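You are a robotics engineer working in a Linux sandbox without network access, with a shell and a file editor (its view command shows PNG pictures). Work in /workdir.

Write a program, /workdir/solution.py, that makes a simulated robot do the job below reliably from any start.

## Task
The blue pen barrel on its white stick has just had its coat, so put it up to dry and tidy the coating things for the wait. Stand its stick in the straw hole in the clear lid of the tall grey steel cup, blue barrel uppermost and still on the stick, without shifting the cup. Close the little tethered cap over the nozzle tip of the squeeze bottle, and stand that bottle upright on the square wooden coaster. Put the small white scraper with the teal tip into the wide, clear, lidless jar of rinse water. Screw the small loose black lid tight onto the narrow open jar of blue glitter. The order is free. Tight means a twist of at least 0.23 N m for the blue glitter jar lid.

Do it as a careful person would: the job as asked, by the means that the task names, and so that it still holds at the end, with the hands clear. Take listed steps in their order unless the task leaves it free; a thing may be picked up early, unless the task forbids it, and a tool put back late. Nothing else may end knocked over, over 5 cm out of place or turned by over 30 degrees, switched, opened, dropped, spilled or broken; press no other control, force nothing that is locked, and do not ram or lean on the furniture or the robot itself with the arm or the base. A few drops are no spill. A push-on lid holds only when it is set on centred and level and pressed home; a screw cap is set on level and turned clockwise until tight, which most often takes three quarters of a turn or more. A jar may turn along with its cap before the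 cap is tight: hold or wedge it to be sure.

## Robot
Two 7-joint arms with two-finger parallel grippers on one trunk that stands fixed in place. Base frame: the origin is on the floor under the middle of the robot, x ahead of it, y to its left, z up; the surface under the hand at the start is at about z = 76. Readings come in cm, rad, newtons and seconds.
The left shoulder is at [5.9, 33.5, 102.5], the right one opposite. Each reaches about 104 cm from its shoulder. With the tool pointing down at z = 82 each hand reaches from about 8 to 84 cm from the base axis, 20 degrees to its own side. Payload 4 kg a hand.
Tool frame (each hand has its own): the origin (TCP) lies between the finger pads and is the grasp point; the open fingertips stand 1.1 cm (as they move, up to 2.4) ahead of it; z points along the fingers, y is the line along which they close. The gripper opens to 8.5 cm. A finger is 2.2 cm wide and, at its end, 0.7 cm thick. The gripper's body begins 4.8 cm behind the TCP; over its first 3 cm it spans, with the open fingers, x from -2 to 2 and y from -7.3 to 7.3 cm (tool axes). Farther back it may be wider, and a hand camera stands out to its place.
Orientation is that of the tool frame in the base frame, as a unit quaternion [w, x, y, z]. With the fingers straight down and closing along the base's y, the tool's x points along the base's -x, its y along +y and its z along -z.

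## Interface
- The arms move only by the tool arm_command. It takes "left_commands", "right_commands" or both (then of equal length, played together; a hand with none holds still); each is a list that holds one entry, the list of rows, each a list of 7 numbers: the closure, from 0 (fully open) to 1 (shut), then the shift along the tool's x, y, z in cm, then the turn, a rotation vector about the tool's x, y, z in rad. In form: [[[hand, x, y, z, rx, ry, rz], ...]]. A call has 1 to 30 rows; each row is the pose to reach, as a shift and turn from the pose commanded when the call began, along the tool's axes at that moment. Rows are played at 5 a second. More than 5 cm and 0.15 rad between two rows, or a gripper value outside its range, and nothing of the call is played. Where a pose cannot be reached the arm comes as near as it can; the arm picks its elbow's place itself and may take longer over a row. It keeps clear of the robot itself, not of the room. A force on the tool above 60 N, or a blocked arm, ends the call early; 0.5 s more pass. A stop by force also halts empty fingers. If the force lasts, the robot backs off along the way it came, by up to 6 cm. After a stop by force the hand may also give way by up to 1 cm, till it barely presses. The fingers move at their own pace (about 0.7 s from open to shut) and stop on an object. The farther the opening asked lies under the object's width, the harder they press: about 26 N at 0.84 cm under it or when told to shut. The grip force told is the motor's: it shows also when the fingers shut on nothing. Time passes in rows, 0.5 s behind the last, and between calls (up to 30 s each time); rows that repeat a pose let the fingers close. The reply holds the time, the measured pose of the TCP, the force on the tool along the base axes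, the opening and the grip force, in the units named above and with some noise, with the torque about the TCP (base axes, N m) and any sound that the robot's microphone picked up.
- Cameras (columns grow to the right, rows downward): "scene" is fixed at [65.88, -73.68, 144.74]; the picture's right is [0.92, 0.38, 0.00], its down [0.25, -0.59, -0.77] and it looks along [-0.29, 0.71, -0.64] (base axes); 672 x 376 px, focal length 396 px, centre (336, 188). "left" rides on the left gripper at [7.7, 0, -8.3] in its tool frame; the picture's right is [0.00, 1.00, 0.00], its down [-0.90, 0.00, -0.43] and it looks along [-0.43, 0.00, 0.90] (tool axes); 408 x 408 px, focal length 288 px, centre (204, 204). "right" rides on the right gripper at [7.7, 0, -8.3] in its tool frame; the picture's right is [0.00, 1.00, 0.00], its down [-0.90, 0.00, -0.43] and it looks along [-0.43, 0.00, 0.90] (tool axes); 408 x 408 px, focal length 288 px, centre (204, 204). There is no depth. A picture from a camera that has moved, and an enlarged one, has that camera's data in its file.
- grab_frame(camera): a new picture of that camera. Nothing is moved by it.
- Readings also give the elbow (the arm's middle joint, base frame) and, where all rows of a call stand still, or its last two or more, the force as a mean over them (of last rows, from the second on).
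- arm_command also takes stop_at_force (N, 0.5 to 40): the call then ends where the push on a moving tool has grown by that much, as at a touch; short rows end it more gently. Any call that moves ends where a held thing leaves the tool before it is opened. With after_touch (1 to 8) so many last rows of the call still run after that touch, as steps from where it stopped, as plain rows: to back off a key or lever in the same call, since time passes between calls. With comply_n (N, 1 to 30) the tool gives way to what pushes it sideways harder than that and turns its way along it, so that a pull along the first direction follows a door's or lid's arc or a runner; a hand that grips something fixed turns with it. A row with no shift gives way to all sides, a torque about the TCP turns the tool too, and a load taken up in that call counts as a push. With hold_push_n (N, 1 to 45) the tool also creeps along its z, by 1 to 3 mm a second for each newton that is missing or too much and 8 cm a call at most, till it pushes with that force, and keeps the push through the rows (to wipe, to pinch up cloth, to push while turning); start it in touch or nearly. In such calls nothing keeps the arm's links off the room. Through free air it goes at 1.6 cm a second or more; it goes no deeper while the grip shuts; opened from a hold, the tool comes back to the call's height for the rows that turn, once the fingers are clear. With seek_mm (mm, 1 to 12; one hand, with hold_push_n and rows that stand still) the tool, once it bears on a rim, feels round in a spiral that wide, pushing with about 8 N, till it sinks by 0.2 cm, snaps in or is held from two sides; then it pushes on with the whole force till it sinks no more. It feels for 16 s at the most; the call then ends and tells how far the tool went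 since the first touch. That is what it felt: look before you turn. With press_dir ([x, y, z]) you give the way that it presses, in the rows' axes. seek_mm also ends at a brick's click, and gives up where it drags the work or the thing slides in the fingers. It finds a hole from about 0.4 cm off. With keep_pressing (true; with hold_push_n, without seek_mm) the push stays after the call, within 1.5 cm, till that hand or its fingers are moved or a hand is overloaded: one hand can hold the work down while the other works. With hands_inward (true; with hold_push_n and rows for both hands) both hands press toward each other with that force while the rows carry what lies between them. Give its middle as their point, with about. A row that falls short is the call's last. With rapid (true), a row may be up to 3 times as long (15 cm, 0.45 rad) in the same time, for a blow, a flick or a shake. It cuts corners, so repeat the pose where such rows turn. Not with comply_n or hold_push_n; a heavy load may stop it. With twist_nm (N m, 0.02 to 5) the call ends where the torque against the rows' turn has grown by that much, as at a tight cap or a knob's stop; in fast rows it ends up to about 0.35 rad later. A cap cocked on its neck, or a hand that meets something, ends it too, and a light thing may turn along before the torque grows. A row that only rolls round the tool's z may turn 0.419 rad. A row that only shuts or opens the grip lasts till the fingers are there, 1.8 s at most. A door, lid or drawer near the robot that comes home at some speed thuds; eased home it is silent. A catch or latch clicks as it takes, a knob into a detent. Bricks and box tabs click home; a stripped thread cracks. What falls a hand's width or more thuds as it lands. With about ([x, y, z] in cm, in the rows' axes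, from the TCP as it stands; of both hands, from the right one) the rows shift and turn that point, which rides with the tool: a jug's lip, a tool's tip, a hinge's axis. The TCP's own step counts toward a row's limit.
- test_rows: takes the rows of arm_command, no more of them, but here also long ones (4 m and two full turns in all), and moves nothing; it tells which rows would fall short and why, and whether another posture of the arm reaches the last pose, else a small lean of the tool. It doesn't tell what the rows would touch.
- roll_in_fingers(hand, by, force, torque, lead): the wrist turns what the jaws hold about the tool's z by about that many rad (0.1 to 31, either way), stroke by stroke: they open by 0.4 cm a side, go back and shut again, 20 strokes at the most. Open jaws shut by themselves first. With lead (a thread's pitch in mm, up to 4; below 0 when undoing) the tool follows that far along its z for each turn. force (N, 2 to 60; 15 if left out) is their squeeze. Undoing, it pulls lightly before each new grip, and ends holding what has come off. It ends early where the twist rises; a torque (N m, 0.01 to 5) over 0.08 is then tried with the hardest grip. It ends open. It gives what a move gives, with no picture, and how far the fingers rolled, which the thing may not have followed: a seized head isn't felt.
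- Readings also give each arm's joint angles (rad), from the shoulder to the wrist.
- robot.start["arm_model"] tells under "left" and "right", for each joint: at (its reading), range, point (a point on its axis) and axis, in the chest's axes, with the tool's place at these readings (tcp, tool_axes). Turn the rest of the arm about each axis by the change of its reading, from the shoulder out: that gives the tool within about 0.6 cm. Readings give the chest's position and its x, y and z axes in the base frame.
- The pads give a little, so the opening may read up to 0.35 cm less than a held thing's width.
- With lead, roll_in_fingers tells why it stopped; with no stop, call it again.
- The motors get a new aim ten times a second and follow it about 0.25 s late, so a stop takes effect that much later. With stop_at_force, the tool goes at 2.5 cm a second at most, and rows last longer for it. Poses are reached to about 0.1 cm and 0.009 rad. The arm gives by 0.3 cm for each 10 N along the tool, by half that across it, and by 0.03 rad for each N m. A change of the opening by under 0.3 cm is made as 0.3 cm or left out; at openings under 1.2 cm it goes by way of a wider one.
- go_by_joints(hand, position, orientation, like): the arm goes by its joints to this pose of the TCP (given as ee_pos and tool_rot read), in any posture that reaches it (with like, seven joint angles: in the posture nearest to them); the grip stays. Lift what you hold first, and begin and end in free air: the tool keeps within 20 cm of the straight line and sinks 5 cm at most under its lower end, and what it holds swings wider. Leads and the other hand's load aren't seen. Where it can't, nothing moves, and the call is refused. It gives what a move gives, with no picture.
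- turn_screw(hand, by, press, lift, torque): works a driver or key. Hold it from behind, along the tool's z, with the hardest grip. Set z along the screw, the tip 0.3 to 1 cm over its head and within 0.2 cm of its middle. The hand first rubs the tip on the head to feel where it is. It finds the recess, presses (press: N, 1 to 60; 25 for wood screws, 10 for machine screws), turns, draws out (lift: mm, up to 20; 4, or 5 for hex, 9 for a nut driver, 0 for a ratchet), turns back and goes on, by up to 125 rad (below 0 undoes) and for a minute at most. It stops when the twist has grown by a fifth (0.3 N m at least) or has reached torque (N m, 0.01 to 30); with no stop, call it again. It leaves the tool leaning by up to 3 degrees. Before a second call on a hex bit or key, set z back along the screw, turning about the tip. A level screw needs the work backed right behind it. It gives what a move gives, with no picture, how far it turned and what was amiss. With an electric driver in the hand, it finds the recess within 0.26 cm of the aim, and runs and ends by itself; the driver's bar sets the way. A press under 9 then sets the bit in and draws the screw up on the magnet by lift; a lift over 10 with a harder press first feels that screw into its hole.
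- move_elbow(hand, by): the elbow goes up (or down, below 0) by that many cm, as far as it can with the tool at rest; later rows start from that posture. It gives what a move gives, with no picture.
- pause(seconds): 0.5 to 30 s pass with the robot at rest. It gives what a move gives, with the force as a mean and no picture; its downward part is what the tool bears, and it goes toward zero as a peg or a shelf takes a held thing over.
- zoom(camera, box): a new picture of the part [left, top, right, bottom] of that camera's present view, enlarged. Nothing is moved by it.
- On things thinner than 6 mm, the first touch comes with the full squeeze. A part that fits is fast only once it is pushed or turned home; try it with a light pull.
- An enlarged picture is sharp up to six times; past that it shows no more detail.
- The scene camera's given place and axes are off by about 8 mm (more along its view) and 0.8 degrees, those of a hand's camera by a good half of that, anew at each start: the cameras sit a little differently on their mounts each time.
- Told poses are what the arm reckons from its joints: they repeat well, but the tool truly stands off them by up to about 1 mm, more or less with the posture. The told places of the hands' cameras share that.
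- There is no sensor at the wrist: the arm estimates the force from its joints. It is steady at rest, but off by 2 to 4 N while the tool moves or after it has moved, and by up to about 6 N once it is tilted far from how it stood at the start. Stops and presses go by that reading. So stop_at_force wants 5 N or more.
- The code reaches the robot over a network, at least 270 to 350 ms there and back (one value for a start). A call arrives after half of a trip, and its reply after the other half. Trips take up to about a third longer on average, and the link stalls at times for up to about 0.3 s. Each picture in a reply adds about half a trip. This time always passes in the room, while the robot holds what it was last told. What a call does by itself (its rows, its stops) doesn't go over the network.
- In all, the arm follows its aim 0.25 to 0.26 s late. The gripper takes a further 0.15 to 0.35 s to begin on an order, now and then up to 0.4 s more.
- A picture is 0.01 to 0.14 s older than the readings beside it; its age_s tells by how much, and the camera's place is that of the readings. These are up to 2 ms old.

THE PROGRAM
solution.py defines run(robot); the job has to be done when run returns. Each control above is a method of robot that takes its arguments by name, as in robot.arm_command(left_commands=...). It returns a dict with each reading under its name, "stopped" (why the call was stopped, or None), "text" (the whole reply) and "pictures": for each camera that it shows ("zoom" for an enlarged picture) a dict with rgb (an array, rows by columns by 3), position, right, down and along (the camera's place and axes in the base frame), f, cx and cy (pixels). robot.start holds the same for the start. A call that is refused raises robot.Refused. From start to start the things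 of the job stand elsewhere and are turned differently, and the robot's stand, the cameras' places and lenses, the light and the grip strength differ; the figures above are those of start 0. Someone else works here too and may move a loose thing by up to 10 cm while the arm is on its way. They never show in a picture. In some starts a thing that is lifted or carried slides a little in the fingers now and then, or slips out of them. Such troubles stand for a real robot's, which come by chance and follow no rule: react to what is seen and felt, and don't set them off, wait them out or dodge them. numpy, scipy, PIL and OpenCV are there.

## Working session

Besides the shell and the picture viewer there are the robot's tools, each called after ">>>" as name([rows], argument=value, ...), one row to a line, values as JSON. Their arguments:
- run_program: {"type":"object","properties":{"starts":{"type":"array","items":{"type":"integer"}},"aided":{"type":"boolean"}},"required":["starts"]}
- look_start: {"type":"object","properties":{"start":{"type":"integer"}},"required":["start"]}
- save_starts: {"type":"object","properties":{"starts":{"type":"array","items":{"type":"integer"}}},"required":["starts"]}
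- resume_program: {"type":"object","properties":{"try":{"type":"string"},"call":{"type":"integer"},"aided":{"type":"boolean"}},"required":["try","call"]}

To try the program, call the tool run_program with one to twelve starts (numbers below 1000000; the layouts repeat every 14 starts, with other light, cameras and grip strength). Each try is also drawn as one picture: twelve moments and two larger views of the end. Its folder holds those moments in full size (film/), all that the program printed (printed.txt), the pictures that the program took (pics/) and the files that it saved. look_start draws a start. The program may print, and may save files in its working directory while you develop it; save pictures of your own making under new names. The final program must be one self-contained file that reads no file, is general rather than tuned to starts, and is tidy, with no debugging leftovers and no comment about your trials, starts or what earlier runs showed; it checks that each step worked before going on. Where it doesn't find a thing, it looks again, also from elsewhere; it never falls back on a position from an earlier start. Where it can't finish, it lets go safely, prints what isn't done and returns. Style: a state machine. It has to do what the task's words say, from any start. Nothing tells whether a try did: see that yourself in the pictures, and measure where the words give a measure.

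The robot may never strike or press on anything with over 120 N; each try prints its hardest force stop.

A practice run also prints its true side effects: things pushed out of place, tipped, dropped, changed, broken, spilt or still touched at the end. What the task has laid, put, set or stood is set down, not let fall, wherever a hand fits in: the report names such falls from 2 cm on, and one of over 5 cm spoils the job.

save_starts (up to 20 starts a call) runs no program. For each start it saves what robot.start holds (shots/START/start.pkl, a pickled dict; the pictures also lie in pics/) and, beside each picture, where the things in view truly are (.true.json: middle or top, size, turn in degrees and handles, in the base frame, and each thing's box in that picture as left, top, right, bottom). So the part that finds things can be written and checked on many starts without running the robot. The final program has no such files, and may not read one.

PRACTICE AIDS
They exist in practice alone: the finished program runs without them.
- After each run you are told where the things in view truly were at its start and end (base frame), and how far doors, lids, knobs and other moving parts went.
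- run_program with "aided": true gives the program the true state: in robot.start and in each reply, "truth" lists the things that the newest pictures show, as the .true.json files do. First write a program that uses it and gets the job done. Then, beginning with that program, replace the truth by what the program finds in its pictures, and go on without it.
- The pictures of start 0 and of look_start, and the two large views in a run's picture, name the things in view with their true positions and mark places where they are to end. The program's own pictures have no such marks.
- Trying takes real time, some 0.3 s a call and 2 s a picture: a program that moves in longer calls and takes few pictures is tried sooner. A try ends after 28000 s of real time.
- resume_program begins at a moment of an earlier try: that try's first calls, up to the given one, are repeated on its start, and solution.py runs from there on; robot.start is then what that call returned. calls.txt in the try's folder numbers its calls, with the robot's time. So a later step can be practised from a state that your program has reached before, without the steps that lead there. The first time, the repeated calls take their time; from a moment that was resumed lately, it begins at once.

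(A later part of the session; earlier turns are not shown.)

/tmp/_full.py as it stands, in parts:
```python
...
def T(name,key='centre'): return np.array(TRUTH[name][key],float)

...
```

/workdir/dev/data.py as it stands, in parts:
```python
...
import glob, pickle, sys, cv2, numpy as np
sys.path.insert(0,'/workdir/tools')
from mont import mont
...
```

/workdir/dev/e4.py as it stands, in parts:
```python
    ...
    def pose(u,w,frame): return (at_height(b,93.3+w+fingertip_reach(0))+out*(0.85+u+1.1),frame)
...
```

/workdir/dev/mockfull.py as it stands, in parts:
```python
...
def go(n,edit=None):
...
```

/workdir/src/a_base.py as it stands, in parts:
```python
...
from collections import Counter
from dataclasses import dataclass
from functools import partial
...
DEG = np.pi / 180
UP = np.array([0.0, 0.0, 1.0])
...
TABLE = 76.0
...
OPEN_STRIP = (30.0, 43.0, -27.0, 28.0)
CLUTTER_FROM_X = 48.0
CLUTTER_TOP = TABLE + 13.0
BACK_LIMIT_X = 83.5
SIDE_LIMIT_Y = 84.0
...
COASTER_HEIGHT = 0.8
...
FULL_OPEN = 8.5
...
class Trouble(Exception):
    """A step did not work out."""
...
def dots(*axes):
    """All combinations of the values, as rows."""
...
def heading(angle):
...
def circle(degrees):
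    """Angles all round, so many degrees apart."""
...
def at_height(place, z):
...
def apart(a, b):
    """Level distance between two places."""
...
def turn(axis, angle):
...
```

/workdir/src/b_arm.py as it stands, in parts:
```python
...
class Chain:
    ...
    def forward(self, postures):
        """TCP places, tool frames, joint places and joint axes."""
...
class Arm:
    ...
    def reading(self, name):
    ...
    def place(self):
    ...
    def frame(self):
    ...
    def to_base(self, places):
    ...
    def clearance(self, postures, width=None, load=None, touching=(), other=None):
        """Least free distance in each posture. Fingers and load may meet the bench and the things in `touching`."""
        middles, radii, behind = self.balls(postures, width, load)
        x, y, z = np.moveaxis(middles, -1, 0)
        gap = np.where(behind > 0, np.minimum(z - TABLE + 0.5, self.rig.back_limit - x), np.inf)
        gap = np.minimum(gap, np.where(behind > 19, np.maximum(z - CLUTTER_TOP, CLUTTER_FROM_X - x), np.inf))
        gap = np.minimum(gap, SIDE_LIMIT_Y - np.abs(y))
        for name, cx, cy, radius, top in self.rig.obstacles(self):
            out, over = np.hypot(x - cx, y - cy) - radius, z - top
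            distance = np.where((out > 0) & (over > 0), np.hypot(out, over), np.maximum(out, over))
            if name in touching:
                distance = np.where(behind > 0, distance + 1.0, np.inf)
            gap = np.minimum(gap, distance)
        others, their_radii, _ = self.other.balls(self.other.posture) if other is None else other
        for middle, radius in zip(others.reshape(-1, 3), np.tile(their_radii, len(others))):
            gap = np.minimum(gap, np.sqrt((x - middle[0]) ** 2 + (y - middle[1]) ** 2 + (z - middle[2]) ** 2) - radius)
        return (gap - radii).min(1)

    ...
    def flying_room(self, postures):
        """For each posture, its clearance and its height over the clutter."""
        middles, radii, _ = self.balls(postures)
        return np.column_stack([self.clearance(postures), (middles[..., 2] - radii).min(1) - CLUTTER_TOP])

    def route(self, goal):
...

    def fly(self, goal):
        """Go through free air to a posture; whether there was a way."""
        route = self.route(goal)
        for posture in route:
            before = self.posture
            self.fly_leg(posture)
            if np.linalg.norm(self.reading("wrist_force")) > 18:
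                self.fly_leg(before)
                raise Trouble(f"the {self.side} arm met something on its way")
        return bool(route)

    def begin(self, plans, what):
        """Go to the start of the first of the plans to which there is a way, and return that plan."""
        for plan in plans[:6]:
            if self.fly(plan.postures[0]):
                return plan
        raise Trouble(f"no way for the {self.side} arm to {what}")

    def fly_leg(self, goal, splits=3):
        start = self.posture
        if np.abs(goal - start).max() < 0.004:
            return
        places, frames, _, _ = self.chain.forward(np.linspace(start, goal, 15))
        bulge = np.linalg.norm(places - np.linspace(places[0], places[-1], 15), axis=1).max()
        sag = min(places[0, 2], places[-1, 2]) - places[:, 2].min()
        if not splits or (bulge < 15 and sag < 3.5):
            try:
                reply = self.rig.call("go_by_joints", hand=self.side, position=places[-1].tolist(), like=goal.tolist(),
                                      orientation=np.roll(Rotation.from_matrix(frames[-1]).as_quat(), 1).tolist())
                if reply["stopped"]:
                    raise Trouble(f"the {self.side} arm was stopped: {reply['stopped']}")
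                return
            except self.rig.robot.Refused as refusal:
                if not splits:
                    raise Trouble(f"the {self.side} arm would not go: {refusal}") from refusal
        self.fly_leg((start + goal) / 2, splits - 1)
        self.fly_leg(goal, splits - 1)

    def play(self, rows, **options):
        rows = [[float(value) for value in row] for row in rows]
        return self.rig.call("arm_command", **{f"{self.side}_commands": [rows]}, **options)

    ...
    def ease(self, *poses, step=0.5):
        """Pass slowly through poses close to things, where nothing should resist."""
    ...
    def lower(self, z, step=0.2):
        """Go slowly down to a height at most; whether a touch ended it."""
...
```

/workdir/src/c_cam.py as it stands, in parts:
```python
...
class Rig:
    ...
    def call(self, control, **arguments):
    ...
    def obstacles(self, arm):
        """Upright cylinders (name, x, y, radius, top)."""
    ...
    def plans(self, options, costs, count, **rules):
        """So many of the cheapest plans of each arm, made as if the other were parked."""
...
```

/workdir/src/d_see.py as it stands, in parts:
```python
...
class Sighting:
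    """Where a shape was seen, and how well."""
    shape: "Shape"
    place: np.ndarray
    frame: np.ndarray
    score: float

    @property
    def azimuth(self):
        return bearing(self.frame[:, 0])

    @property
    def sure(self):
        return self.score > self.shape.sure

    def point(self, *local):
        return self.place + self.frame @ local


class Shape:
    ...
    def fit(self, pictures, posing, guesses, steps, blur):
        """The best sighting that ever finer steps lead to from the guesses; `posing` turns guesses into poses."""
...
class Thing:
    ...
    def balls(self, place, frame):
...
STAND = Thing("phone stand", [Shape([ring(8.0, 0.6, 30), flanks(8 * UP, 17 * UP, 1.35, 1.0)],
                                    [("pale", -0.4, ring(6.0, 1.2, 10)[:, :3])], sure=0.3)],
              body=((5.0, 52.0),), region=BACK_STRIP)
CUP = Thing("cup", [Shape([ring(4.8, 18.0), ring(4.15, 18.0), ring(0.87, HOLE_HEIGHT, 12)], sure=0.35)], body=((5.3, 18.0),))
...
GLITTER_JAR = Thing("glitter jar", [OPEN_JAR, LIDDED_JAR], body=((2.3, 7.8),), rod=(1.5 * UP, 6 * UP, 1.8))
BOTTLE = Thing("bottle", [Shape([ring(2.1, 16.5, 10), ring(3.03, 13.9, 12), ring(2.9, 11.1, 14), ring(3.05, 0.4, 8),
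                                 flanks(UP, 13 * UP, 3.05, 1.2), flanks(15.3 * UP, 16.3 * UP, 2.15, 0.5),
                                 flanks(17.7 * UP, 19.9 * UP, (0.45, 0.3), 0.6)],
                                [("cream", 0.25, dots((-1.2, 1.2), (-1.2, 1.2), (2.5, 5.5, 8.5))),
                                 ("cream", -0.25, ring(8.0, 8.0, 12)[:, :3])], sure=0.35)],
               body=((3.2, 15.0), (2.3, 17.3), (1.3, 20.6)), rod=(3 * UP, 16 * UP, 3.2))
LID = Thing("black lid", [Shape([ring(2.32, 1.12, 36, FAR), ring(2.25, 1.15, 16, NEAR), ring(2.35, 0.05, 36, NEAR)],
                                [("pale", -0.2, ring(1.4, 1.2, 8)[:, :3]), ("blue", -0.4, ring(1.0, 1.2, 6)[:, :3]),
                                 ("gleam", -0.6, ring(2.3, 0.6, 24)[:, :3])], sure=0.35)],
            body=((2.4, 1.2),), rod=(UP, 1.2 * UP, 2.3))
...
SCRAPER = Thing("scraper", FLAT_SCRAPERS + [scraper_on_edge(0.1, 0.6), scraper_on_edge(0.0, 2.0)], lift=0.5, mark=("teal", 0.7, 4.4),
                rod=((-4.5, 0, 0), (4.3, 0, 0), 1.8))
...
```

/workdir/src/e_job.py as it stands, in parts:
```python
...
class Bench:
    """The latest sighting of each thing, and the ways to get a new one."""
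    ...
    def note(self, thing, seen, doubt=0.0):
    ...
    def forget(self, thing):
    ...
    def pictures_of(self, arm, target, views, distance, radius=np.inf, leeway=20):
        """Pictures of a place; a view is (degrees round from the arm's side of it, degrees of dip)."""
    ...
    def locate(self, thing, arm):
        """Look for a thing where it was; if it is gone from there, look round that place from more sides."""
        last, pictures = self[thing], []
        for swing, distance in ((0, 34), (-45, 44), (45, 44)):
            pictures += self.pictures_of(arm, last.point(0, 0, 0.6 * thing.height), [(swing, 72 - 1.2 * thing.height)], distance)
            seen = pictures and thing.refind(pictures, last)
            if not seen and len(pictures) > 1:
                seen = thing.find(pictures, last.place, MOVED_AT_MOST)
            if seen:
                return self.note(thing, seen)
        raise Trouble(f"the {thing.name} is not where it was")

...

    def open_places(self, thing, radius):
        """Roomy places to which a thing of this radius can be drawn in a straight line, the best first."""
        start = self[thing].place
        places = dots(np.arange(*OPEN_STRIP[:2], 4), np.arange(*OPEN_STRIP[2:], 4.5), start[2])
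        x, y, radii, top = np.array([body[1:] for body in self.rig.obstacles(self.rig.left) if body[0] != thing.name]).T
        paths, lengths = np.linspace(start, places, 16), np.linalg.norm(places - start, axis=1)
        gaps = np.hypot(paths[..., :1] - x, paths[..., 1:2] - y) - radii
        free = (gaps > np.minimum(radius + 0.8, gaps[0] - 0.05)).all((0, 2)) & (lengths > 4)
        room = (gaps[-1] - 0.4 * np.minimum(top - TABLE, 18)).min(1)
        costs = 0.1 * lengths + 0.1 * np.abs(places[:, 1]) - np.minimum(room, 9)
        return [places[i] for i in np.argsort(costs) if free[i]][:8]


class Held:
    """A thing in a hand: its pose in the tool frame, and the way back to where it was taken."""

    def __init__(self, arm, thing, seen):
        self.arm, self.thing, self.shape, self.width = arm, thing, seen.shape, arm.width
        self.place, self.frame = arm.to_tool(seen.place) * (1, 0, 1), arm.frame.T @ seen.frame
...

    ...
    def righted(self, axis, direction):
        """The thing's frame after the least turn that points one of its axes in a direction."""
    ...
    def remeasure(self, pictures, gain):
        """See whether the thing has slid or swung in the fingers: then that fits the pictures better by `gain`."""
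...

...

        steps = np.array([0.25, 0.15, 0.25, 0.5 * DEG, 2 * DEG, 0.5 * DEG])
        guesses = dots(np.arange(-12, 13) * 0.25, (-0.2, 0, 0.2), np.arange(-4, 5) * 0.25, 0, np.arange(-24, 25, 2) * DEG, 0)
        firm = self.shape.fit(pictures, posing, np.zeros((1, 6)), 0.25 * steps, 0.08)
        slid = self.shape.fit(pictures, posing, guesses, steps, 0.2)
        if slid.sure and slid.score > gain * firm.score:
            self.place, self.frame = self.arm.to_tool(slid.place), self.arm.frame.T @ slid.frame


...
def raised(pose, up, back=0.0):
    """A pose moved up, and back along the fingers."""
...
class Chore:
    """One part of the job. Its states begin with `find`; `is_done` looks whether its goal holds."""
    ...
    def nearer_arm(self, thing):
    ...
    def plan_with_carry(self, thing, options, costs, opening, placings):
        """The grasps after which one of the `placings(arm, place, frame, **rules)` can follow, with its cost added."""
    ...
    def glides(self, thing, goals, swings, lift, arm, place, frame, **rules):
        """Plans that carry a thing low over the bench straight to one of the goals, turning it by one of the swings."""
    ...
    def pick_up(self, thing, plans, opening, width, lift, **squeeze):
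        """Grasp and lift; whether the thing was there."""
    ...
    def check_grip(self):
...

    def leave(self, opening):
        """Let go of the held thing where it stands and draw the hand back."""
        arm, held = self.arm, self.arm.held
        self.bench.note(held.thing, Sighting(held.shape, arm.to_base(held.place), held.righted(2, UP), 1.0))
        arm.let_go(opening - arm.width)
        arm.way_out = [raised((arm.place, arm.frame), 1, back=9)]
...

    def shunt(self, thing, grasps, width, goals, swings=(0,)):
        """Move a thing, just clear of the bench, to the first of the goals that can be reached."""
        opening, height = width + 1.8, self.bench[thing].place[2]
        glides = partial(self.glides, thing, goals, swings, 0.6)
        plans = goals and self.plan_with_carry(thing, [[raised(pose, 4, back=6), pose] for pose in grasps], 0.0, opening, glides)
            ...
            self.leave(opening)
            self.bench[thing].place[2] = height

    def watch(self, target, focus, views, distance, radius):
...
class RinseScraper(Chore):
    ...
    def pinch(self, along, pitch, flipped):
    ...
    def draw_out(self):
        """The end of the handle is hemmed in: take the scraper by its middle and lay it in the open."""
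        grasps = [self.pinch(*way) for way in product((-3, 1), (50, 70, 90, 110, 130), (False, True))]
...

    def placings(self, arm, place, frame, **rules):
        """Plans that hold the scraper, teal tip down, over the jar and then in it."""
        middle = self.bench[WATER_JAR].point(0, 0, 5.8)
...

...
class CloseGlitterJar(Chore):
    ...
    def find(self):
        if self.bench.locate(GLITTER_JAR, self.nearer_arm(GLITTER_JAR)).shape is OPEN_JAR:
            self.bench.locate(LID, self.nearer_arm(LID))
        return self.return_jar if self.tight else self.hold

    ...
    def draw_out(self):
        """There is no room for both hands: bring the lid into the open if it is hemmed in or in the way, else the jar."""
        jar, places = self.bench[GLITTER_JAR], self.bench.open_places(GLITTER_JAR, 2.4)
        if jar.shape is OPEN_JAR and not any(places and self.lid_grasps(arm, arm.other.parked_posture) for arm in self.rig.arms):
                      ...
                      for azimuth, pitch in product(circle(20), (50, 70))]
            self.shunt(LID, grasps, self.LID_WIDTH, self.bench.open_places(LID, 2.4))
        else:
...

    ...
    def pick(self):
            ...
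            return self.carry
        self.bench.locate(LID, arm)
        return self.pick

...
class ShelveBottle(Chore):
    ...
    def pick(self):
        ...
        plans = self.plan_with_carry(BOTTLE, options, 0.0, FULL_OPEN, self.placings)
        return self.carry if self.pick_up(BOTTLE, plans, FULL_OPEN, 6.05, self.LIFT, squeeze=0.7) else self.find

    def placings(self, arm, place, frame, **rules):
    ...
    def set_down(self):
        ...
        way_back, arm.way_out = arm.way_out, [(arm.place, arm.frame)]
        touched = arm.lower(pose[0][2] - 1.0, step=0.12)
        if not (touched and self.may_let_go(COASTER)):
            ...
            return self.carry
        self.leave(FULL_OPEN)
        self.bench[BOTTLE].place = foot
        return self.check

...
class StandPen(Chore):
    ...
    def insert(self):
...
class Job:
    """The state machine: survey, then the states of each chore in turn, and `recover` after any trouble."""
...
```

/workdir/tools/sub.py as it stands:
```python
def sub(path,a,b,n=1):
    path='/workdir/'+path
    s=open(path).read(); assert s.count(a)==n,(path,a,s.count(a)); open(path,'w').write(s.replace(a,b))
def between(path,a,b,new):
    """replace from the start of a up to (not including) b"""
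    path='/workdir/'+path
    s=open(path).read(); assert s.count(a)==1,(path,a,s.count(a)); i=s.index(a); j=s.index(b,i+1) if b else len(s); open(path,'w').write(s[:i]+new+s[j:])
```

```bash
cd /workdir && cat > /tmp/ed.py <<'E'
import sys; sys.path.insert(0,'/workdir/tools')
from sub import *
A,B,C,D,E=('src/'+n for n in ('a_base.py','b_arm.py','c_cam.py','d_see.py','e_job.py'))
sub(D,'[:, :3])], sure=0.35)],\n            body=((2.4, 1.2),)','[:, :3])], sure=0.3)],\n            body=((2.4, 1.2),)')
sub(E,'''        raise Trouble(f"the {thing.name} is not where it was")''','''        del self.seen[thing]
        raise Trouble(f"the {thing.name} is not where it was")''')
sub(E,'''            self.bench.locate(LID, self.nearer_arm(LID))
        return self.return_jar''','''            self.locate_lid(self.nearer_arm(LID))
        return self.return_jar''')
sub(E,'''    @property
    def top(self):''','''    def locate_lid(self, arm):
        """Black on black, the lid is faint from afar; from near it has to show clearly."""
        if self.bench.locate(LID, arm).score < 0.42:
            self.bench.forget(LID)
            raise Trouble("what looked like the lid is something else")

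    @property
    def top(self):''')
sub(E,'''        self.bench.locate(LID, arm)
        return self.pick''','''        self.locate_lid(arm)
        return self.pick''')
# own shoulder
sub(B,'''        gap = np.minimum(gap, SIDE_LIMIT_Y - np.abs(y))
''','''        gap = np.minimum(gap, SIDE_LIMIT_Y - np.abs(y))
        from_own_foot = np.linalg.norm((middles - self.shoulder).clip((-np.inf, -np.inf, 0)), axis=2)
        gap = np.minimum(gap, np.where(np.isfinite(behind), from_own_foot - 10, np.inf))
''')
sub(B,'''        """For each posture, its clearance and its height over the clutter."""
        middles, radii, _ = self.balls(postures)
        return np.column_stack([self.clearance(postures), (middles[..., 2] - radii).min(1) - CLUTTER_TOP])
''','''        """For each posture: its clearance, its height over the clutter, and how far a load is inside the bench's edge."""
        middles, radii, behind = self.balls(postures)
        inside = middles[:, behind == 0, 0].mean(1) - (LOADS_FROM_X if self.held else -np.inf)
        return np.column_stack([self.clearance(postures), (middles[..., 2] - radii).min(1) - CLUTTER_TOP, inside])
''')
sub(A,'CLUTTER_FROM_X = 48.0\n','LOADS_FROM_X = 25.0\nCLUTTER_FROM_X = 48.0\n')
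between(B,'    def fly(self, goal):','    def begin(','''    def fly(self, goal):
        """Go through free air to a posture; whether there was a way."""
        route = self.route(goal)
        for posture in route:
            before = self.posture
            if not self.fly_leg(posture):
                self.fly_leg(before)
                return False
            if np.linalg.norm(self.reading("wrist_force")) > 18:
                self.fly_leg(before)
                raise Trouble(f"the {self.side} arm met something on its way")
        return bool(route)

''')
between(B,'    def fly_leg(','    def play(','''    def fly_leg(self, goal, splits=3):
        """Go joint-wise straight, in halves where the robot would not take that way whole; whether it went."""
        start = self.posture
        if np.abs(goal - start).max() < 0.004:
            return True
        places, frames, _, _ = self.chain.forward(np.linspace(start, goal, 15))
        bulge = np.linalg.norm(places - np.linspace(places[0], places[-1], 15), axis=1).max()
        sag = min(places[0, 2], places[-1, 2]) - places[:, 2].min()
        if not splits or (bulge < 15 and sag < 3.5):
            with suppress(self.rig.robot.Refused):
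                reply = self.rig.call("go_by_joints", hand=self.side, position=places[-1].tolist(), like=goal.tolist(),
                                      orientation=np.roll(Rotation.from_matrix(frames[-1]).as_quat(), 1).tolist())
                if reply["stopped"]:
                    raise Trouble(f"the {self.side} arm was stopped: {reply['stopped']}")
                return True
        return splits > 0 and self.fly_leg((start + goal) / 2, splits - 1) and self.fly_leg(goal, splits - 1)

''')
sub(A,'from dataclasses','from contextlib import suppress\nfrom dataclasses')
sub(E,'return self.carry if self.pick_up(BOTTLE, plans, FULL_OPEN, 6.05, self.LIFT, squeeze=0.7) else self.find','''return self.check_lift if self.pick_up(BOTTLE, plans, FULL_OPEN, 6.05, self.LIFT, squeeze=0.7) else self.find

    def check_lift(self):
        """A bottle that has sunk in the fingers would shove the coaster away."""
        arm = self.arm
        middle = arm.to_base(arm.held.place) + 10 * UP
        arm.held.remeasure(self.bench.pictures_of(arm.other, middle, [(0, 30)], 38, 15, leeway=70), gain=1.15)
        if arm.to_base(arm.held.place)[2] < TABLE + COASTER_HEIGHT + 1.2:
            raise Trouble("the bottle has sunk in the fingers")
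        return self.carry''')
sub(E,'np.arange(-12, 13) * 0.25, (-0.2, 0, 0.2), np.arange(-4, 5) * 0.25, 0, np.arange(-24, 25, 2) * DEG, 0)\n','''np.arange(-8, 9) * 0.25, (-0.2, 0, 0.2), np.arange(-4, 5) * 0.25, 0, np.arange(-24, 25, 2) * DEG, 0)
        sunk = np.outer(np.arange(0, 4.5, 0.1), [*(-UP @ self.arm.frame), 0, 0, 0])
''')
sub(E,'slid = self.shape.fit(pictures, posing, guesses, steps, 0.2)','slid = self.shape.fit(pictures, posing, np.vstack([guesses, sunk]), steps, 0.2)')
sub(E,'if slid.sure and slid.score > gain * firm.score:','if slid.score > max(0.85 * self.shape.sure, gain * firm.score):')
E
python3 /tmp/ed.py; cat > /tmp/t_e.py <<'E'
import sys; sys.path.insert(0,'/workdir/dev')
import mockfull as F, numpy as np
M=F.M
def edit(T): T['silicone scraper'].update(centre=[33.4,4.4,76.5],yaw=-142)
op=M.Bench.open_places
def op2(self,*a): r=op(self,*a); print('places',[p[:2].tolist() for p in r]); return r
M.Bench.open_places=op2
pw=M.Chore.plan_with_carry
def pw2(self,thing,options,costs,opening,placings):
    r=pw(self,thing,options,costs,opening,placings)
    print(thing.name,len(r),[len(a.plans(options,costs,touching=[thing.name],width=opening,other=a.other.balls(a.other.parked_posture))) for a in self.rig.arms]); return r
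M.Chore.plan_with_carry=pw2
M.Job.recover=lambda s:sys.exit()
F.go(12,edit)
E
python3 /tmp/t_e.py; for s in 0 3 7 12; do grep -A30 "DROP bottle" runs/015_start$s/trace.txt | grep "fit bottle" | head -2 | cut -c1-70; done; for d in runs/013_start3[1-8]; do grep -A8 "ShelveBottle.aim" $d/trace.txt | grep "fit bottle" | awk '{printf "%s %s; ",$5,$(NF-1)}'; done
```

```text
--- start 12
scraper 0 [0, 0]
places [[30.0, 0.0], [34.0, 0.0], [30.0, -4.5], [30.0, -18.0], [30.0, -9.0], [30.0, -13.5]]
scraper 8 [6, 4]
scraper 8 [5, 5]
bottle 8 [20, 14]
pen 2 [0, 2]
Done: put the scraper into the jar of rinse water
Done: screw the black lid tight onto the glitter jar
Done: close the tip cap of the squeeze bottle
Done: stand the squeeze bottle on the coaster
Done: stand the pen's stick in the straw hole of the cup
clock 513.1 calls 211 pics 55
cpu 18
   fit bottle0 pics=[66, 67] 0.26 UNSURE at [71.11 12.98 80.08] err=[0
   fit bottle0 pics=[66, 67] 0.34 UNSURE at [71.35 12.32 77.35] err=[ 
   fit bottle0 pics=[72, 73] 0.28 UNSURE at [66.24  9.02 79.98] err=[-
   fit bottle0 pics=[72, 73] 0.45 at [66.05  9.35 76.43] err=[-0.35  0
   fit bottle0 pics=[66, 67] 0.26 UNSURE at [59.98 12.57 80.14] err=[-
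   fit bottle0 pics=[66, 67] 0.42 at [60.81 12.48 77.38] err=[0.51 0.0
   fit bottle0 pics=[70, 71] 0.14 UNSURE at [59.47  4.13 79.75] err=[-
   fit bottle0 pics=[70, 71] 0.28 UNSURE at [64.87  5.29 80.05] err=[ 
0.40 78.37]; 0.41 78.39]; 0.42 78.29]; 0.47 77.88]; 0.46 78.46]; 0.48 78.35]; 0.28 78.37]; 0.31 ]; 0.33 78.29]; 0.41 78.46]; 0.45 78.48]; 0.37 78.39]; 0.40 78.22]; 0.42 78.34]; 0.46 78.23]; 
```

```bash
cd /workdir && cat > /tmp/ed.py <<'E'
import sys; sys.path.insert(0,'/workdir/tools')
from sub import *
A,B,C,D,E=('src/'+n for n in ('a_base.py','b_arm.py','c_cam.py','d_see.py','e_job.py'))
sub(E,'self.check_lift if','self.measure if')
between(E,'    def check_lift(self):','''    def placings(self, arm, place, frame, **rules):
        return self.glides(BOTTLE''','''    def measure(self):
        """A bottle that has sunk in the fingers must be carried higher, or it would shove the coaster away."""
        arm = self.arm
        middle = arm.to_base(arm.held.place) + 8 * UP
        arm.held.remeasure(self.bench.pictures_of(arm.other, middle, [(0, 30)], 38, 15, leeway=70), gain=1.2)
        return self.carry

''')
sub(E,'touched = arm.lower(pose[0][2] - 1.0, step=0.12)','touched = arm.lower(min(pose[0][2], arm.held.taken_at[2] + COASTER_HEIGHT) - 1.0, step=0.12)')
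E
python3 /tmp/ed.py; grep -B12 -m1 "TROUBLE no way to reach the scr" runs/015_start12/trace.txt | cut -c1-150; cat > dev/t_scrap.py <<'E'
"""random scraper poses on the real layouts: is there a plan?"""
import sys; sys.path.insert(0,'/workdir/dev')
import mockfull as F, numpy as np, io, contextlib
M=F.M
class Stop(BaseException): pass
res={}
def end(self): res['r']='ok'; raise Stop
def bad(self): res['r']='FAIL'; raise Stop
M.Job.chore_done=end; M.Job.recover=bad; M.Bench.VIEWS=np.zeros((4,4))+(36,42,10,85)
for k in range(int(sys.argv[1]),int(sys.argv[2])):
    rng=np.random.default_rng(k); info={}
    def edit(T):
        O=[(T['rinse water jar']['centre'],3.7),(T['blue glitter jar']['centre'],2.1),(T['clear cup lid']['centre'],4.5),(T['squeeze bottle']['centre'],3.1),(T['wooden coaster']['centre'],6),(T['blue glitter jar lid']['centre'],2.4)]
        while True:
            r=rng.uniform(4,10); c=np.array(T['silicone scraper']['centre'])+r*M.heading(rng.uniform(0,7)); y=T['silicone scraper']['yaw']+rng.uniform(-60,60)
            g=min(M.apart(c+s*M.heading(y*M.DEG),o)-rr-1.6 for o,rr in O for s in (-4,-2,0,2,4))
            if .5<g<6 and c[0]>T['clear cup lid']['centre'][0]-20: break
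        T['silicone scraper'].update(centre=c.tolist(),yaw=y); info.update(c=c[:2].round(1).tolist(),y=int(y),gap=round(g,1))
    M._LOG=open(f'/tmp/scr{k}.txt','w'); s=io.StringIO()
    try:
        with contextlib.redirect_stdout(s): F.go(k%14,edit)
    except Stop: pass
    n=open(f'/tmp/scr{k}.txt').read().count('draw_out')
    print(f"{k}:{n}" if res['r']=='ok' else f"\n{k} FAIL {info} {[l[10:22]+l[-32:] for l in s.getvalue().splitlines() if 'Trouble' in l]}\n",end=' ',flush=True)
E
(timeout 550 python3 dev/t_scrap.py 0 50 > /tmp/m1.txt 2>&1 & timeout 550 python3 dev/t_scrap.py 50 100 > /tmp/m2.txt 2>&1; wait); cat /tmp/m1.txt /tmp/m2.txt
```

```text
[62 t=162.9] go_ l p=[38.1  15.43 98.48] F=[ 0.1 -1.   0.2] T=[ 0.09  0.26 -0.1 ] w=8.48 gf=0.1 dq=0.04  
[63 t=165.8] go_ l p=[45.01 20.36 95.11] F=[-1.2 -1.   0.1] T=[0.25 0.14 0.24] w=8.48 gf=0.0 dq=0.01  
[64] zoom left #23
[65 t=173.8] go_ l p=[ 38.9   12.6  100.08] F=[-0.5  0.9 -1.1] T=[0.02 0.05 0.04] w=8.48 gf=0.0 dq=0.06  
[66 t=180.9] go_ l p=[30.38  0.51 95.13] F=[2.6 2.4 0.9] T=[-0.38  0.51 -0.2 ] w=8.48 gf=0.1 dq=0.05  
[67] zoom left #24
[68 t=189.4] go_ l p=[ 27.14  10.9  105.48] F=[ 1.4 -0.9 -1.2] T=[-0.03  0.6  -0.16] w=8.48 gf=0.0 dq=0.01  
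[69] grab_frame left #25
   fit scraper1 pics=[25] 1.30 at [33.79  3.86 76.5 ] err=[ 0.7  -0.94] da=-6 0.1s
   fit scraper1 pics=[25] 1.30 at [33.79  3.86 76.5 ] err=[ 0.7  -0.93] da=-6 0.1s
== RinseScraper.pick cpu=26
== RinseScraper.draw_out cpu=26
!! TROUBLE no way to reach the scraper
0:0 1:0 2:0 3:0 4:1 5:0 6:0 7:0 8:0 9:0 10:0 11:0 
12 FAIL {'c': [35.4, -0.9], 'y': 130, 'gap': 1.4} [" 'draw_out' er): no way to reach the scraper"]
 13:0 14:0 15:0 16:1 17:0 18:0 19:0 20:0 
21 FAIL {'c': [28.4, 14.9], 'y': 92, 'gap': 2.3} [" 'draw_out' er): no way to reach the scraper"]
 22:0 23:0 24:0 25:0 26:0 27:0 28:0 29:0 30:0 31:0 32:0 33:0 34:1 35:0 36:0 37:0 38:0 39:0 40:1 
41 FAIL {'c': [47.5, -4.9], 'y': 14, 'gap': 3.4} [" 'draw_out' er): no way to reach the scraper"]
 42:1 43:0 
44 FAIL {'c': [38.6, 0.6], 'y': 122, 'gap': 1.3} [" 'draw_out' er): no way to reach the scraper"]
 45:0 46:0 47:1 48:1 49:0 50:0 51:0 52:0 53:0 54:1 55:0 56:1 57:1 58:0 59:0 60:0 61:0 
62 FAIL {'c': [39.6, -4.0], 'y': 175, 'gap': 0.8} [" 'draw_out' er): no way to reach the scraper"]
 63:0 64:0 65:0 66:0 67:0 68:1 69:1 70:0 71:0 72:0 73:0 74:0 75:0 76:0 77:0 78:0 79:0 80:0 81:0 82:0 83:0 84:0 85:0 86:1 87:0 88:0 89:0 
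90 FAIL {'c': [39.2, -4.5], 'y': 126, 'gap': 0.6} [" 'draw_out' er): no way to reach the scraper"]
 91:0 92:0 93:0 94:0 95:0 96:0 97:0 98:0 99:0 
```

```bash
cd /workdir && python3 - <<'E'
s=open('dev/t_scrap.py').read()
s=s.replace("for k in range(int(sys.argv[1]),int(sys.argv[2])):","""pw=M.Chore.plan_with_carry
def pw2(self,thing,options,costs,opening,placings):
    r=pw(self,thing,options,costs,opening,placings)
    if len(sys.argv)<3: print(len(r),[len(a.plans(options,costs,touching=[thing.name],width=opening,other=a.other.balls(a.other.parked_posture))) for a in self.rig.arms],len(self.bench.open_places(M.SCRAPER,5.5)),file=sys.stderr,end='; ')
    return r
M.Chore.plan_with_carry=pw2
for k in range(int(sys.argv[1]),int(sys.argv[2])) if len(sys.argv)>2 else eval(sys.argv[1]):""")
open('dev/t_scrap.py','w').write(s)
E
python3 dev/t_scrap.py 12,21,41,44,62,90 2>&1 | cut -c1-120
```

```text
12 FAIL {'c': [35.4, -0.9], 'y': 130, 'gap': 1.4} [" 'draw_out' er): no way to reach the scraper"]
 
21 FAIL {'c': [28.4, 14.9], 'y': 92, 'gap': 2.3} [" 'draw_out' er): no way to reach the scraper"]
 
41 FAIL {'c': [47.5, -4.9], 'y': 14, 'gap': 3.4} [" 'draw_out' er): no way to reach the scraper"]
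 
44 FAIL {'c': [38.6, 0.6], 'y': 122, 'gap': 1.3} [" 'draw_out' er): no way to reach the scraper"]
 
62 FAIL {'c': [39.6, -4.0], 'y': 175, 'gap': 0.8} [" 'draw_out' er): no way to reach the scraper"]
 
90 FAIL {'c': [39.2, -4.5], 'y': 126, 'gap': 0.6} [" 'draw_out' er): no way to reach the scraper"]
 0 [0, 0] 2; 0 [2, 6] 2; 0 [0, 0] 0; 0 [0, 0] 8; 0 [0, 0] 8; 0 [0, 0] 8; 0 [3, 5] 8; 0 [0, 0] 8; 0 [5, 5] 8; 0 [0, 0] 8;
```

```bash
cd /workdir && cat > /tmp/ed.py <<'E'
import sys; sys.path.insert(0,'/workdir/tools')
from sub import *
A,B,C,D,E=('src/'+n for n in ('a_base.py','b_arm.py','c_cam.py','d_see.py','e_job.py'))
between(E,'''        """The end of the handle is hemmed in''','''    def placings(self, arm, place, frame, **rules):
        """Plans that hold the scraper''','''        """The end of the handle is hemmed in: take the scraper wherever it can be had, to lay it in the open."""
        ways = list(product((-4.5, -2, 0.5, 2.4), (35, 50, 70, 90, 110, 130, 145), (False, True)))
        options = [[raised(pose, 9), pose] for pose in (self.pinch(*way) for way in ways)]
        costs = [0.02 * abs(pitch - 90) + 0.1 * abs(along) for along, pitch, _ in ways]
        opening = self.width + 1.4
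        plans = self.plan_with_carry(SCRAPER, options, costs, opening, self.layings)
        return self.lay_down if self.pick_up(SCRAPER, plans, opening, self.width, lift=9) else self.find

    def layings(self, arm, place, frame, **rules):
        """Plans that hold the scraper level over a roomy place and then on it."""
        tools = [turn(UP, azimuth) @ frame.T for azimuth in circle(30)]
        poses = [(goal - tool @ place, tool) for goal in self.bench.open_places(TABLE + SCRAPER.lift)[:3] for tool in tools]
        return arm.plans([[raised(pose, 9), pose, raised(pose, 1, back=9)] for pose in poses], **rules)

    def lay_down(self):
        arm = self.arm
        over, pose, _ = arm.begin(self.layings(arm, arm.held.place, arm.held.frame), "lay the scraper down").poses
        self.check_grip()
        arm.way_out = [over]
        arm.ease(raised(pose, 1.5))
        arm.lower(pose[0][2])
        self.leave(4.4)
        return self.find

''')
between(E,'''    def open_places(self, thing, radius):''','''

class Held:''','''    def open_places(self, z):
        """Places at this height over the front strip of the bench, the roomiest first."""
        places = dots(np.arange(*OPEN_STRIP[:2], 4), np.arange(*OPEN_STRIP[2:], 4.5), z)
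        return places[np.argsort(self.crowding(places), kind="stable")]

    def crowding(self, places, but=None):
        """How unhandy each place is for the things that stand round it, the tall ones most."""
        gaps, heights = self.gaps(places, but)
        return 0.1 * np.abs(places[:, 1]) - np.minimum((gaps - 0.4 * np.minimum(heights, 18)).min(1), 9)

    def gaps(self, places, but):
        """The level distances from places to all that stands but one thing, and the heights of what stands."""
        x, y, radii, tops = np.array([body[1:] for body in self.rig.obstacles(self.rig.left) if body[0] != but]).T
        return np.hypot(places[..., :1] - x, places[..., 1:2] - y) - radii, tops - TABLE

    def places_in_line(self, thing):
        """A few roomy places to which a small round thing can be drawn in a straight line, the best first."""
        start = self[thing].place
        places = self.open_places(start[2])
        gaps, lengths = self.gaps(np.linspace(start, places, 16), thing.name)[0], np.linalg.norm(places - start, axis=1)
        free = (gaps > np.minimum(3.2, gaps[0] - 0.05)).all((0, 2)) & (lengths > 4)
        return [places[i] for i in np.argsort(0.1 * lengths + self.crowding(places, thing.name)) if free[i]][:8]
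''')
sub(E,'self.bench.open_places(GLITTER_JAR, 2.4)','self.bench.places_in_line(GLITTER_JAR)')
sub(E,'self.bench.open_places(LID, 2.4)','self.bench.places_in_line(LID)')
sub(E,'def shunt(self, thing, grasps, width, goals, swings=(0,)):','def shunt(self, thing, grasps, width, goals):')
sub(E,'''        opening, height = width + 1.8, self.bench[thing].place[2]
        glides = partial(self.glides, thing, goals, swings, 0.6)''','''        opening = width + 1.8
        glides = partial(self.glides, thing, goals, (0,), 0.6)''')
sub(E,'''            self.bench[thing].place[2] = height
''','')
sub(E,'def leave(self, opening):','def leave(self, opening, floor=TABLE):')
sub(E,'''        self.bench.note(held.thing, Sighting(held.shape, arm.to_base(held.place), held.righted(2, UP), 1.0))
''','''        place = at_height(arm.to_base(held.place), floor + held.thing.lift)
        self.bench.note(held.thing, Sighting(held.shape, place, held.righted(2, UP), 1.0))
''')
sub(E,'''        self.leave(FULL_OPEN)
        self.bench[BOTTLE].place = foot
''','''        self.leave(FULL_OPEN, floor=foot[2])
''')
sub('dev/t_scrap.py','len(self.bench.open_places(M.SCRAPER,5.5)),','')
E
python3 /tmp/ed.py; python3 dev/t_scrap.py 12,21,41,44,62,90,4,16,34,40,42,47,48,54,56,57,68,69,86 2>/tmp/err.txt | cut -c1-200; cat /tmp/err.txt | cut -c1-400
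```

```text
12:1 21:1 41:1 44:1 62:1 90:1 4:1 16:1 34:1 40:1 42:1 47:1 48:1 54:1 56:1 57:1 68:1 69:1 86:1 
0 [0, 0]; 8 [7, 10]; 4 [6, 0]; 0 [0, 0]; 8 [10, 11]; 8 [10, 10]; 0 [0, 0]; 6 [6, 2]; 8 [10, 10]; 0 [0, 0]; 8 [7, 14]; 8 [7, 7]; 0 [0, 0]; 8 [13, 14]; 8 [8, 8]; 0 [0, 0]; 8 [10, 13]; 8 [8, 8]; 0 [0, 0]; 8 [25, 18]; 8 [6, 6]; 0 [0, 0]; 8 [19, 21]; 8 [10, 8]; 0 [0, 0]; 8 [8, 8]; 8 [10, 9]; 0 [0, 0]; 8 [16, 4]; 8 [6, 8]; 0 [0, 0]; 8 [15, 21]; 8 [5, 5]; 0 [0, 0]; 8 [18, 12]; 8 [10, 10]; 0 [0, 0]; 8 [16
```

```bash
cd /workdir; wc -l src/*.py dev/*.py tools/*.py; ls runs | tail -20
```

```text
   134 src/a_base.py
   355 src/b_arm.py
   235 src/c_cam.py
   254 src/d_see.py
   877 src/e_job.py
    36 dev/data.py
    19 dev/drops.py
    21 dev/e1.py
    26 dev/e2.py
    21 dev/e3.py
    89 dev/e4.py
    22 dev/e5.py
    59 dev/full.py
   120 dev/lib0.py
    50 dev/mock.py
    51 dev/mockfull.py
    24 dev/mockrand.py
    41 dev/t_cal.py
    35 dev/t_cal2.py
    23 dev/t_cal3.py
    13 dev/t_cap.py
    21 dev/t_col.py
    25 dev/t_find.py
    20 dev/t_find2.py
    13 dev/t_hold.py
    12 dev/t_lid.py
    21 dev/t_margin.py
    12 dev/t_near.py
    11 dev/t_plan.py
    13 dev/t_refind.py
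    23 dev/t_scan.py
    30 dev/t_scrap.py
    38 dev/trace.py
    28 dev/util.py
    22 tools/grips.py
    17 tools/mont.py
    10 tools/pics.py
    13 tools/scores.py
    11 tools/slides.py
     7 tools/sub.py
    15 tools/sumry.py
  2867 total
013_start33
013_start34
013_start35
013_start36
013_start37
013_start38
013_start39
013_start40
013_start41
013_start42
014_start0
014_start10
014_start2
014_start5
015_start0
015_start10
015_start12
015_start3
015_start5
015_start7
```

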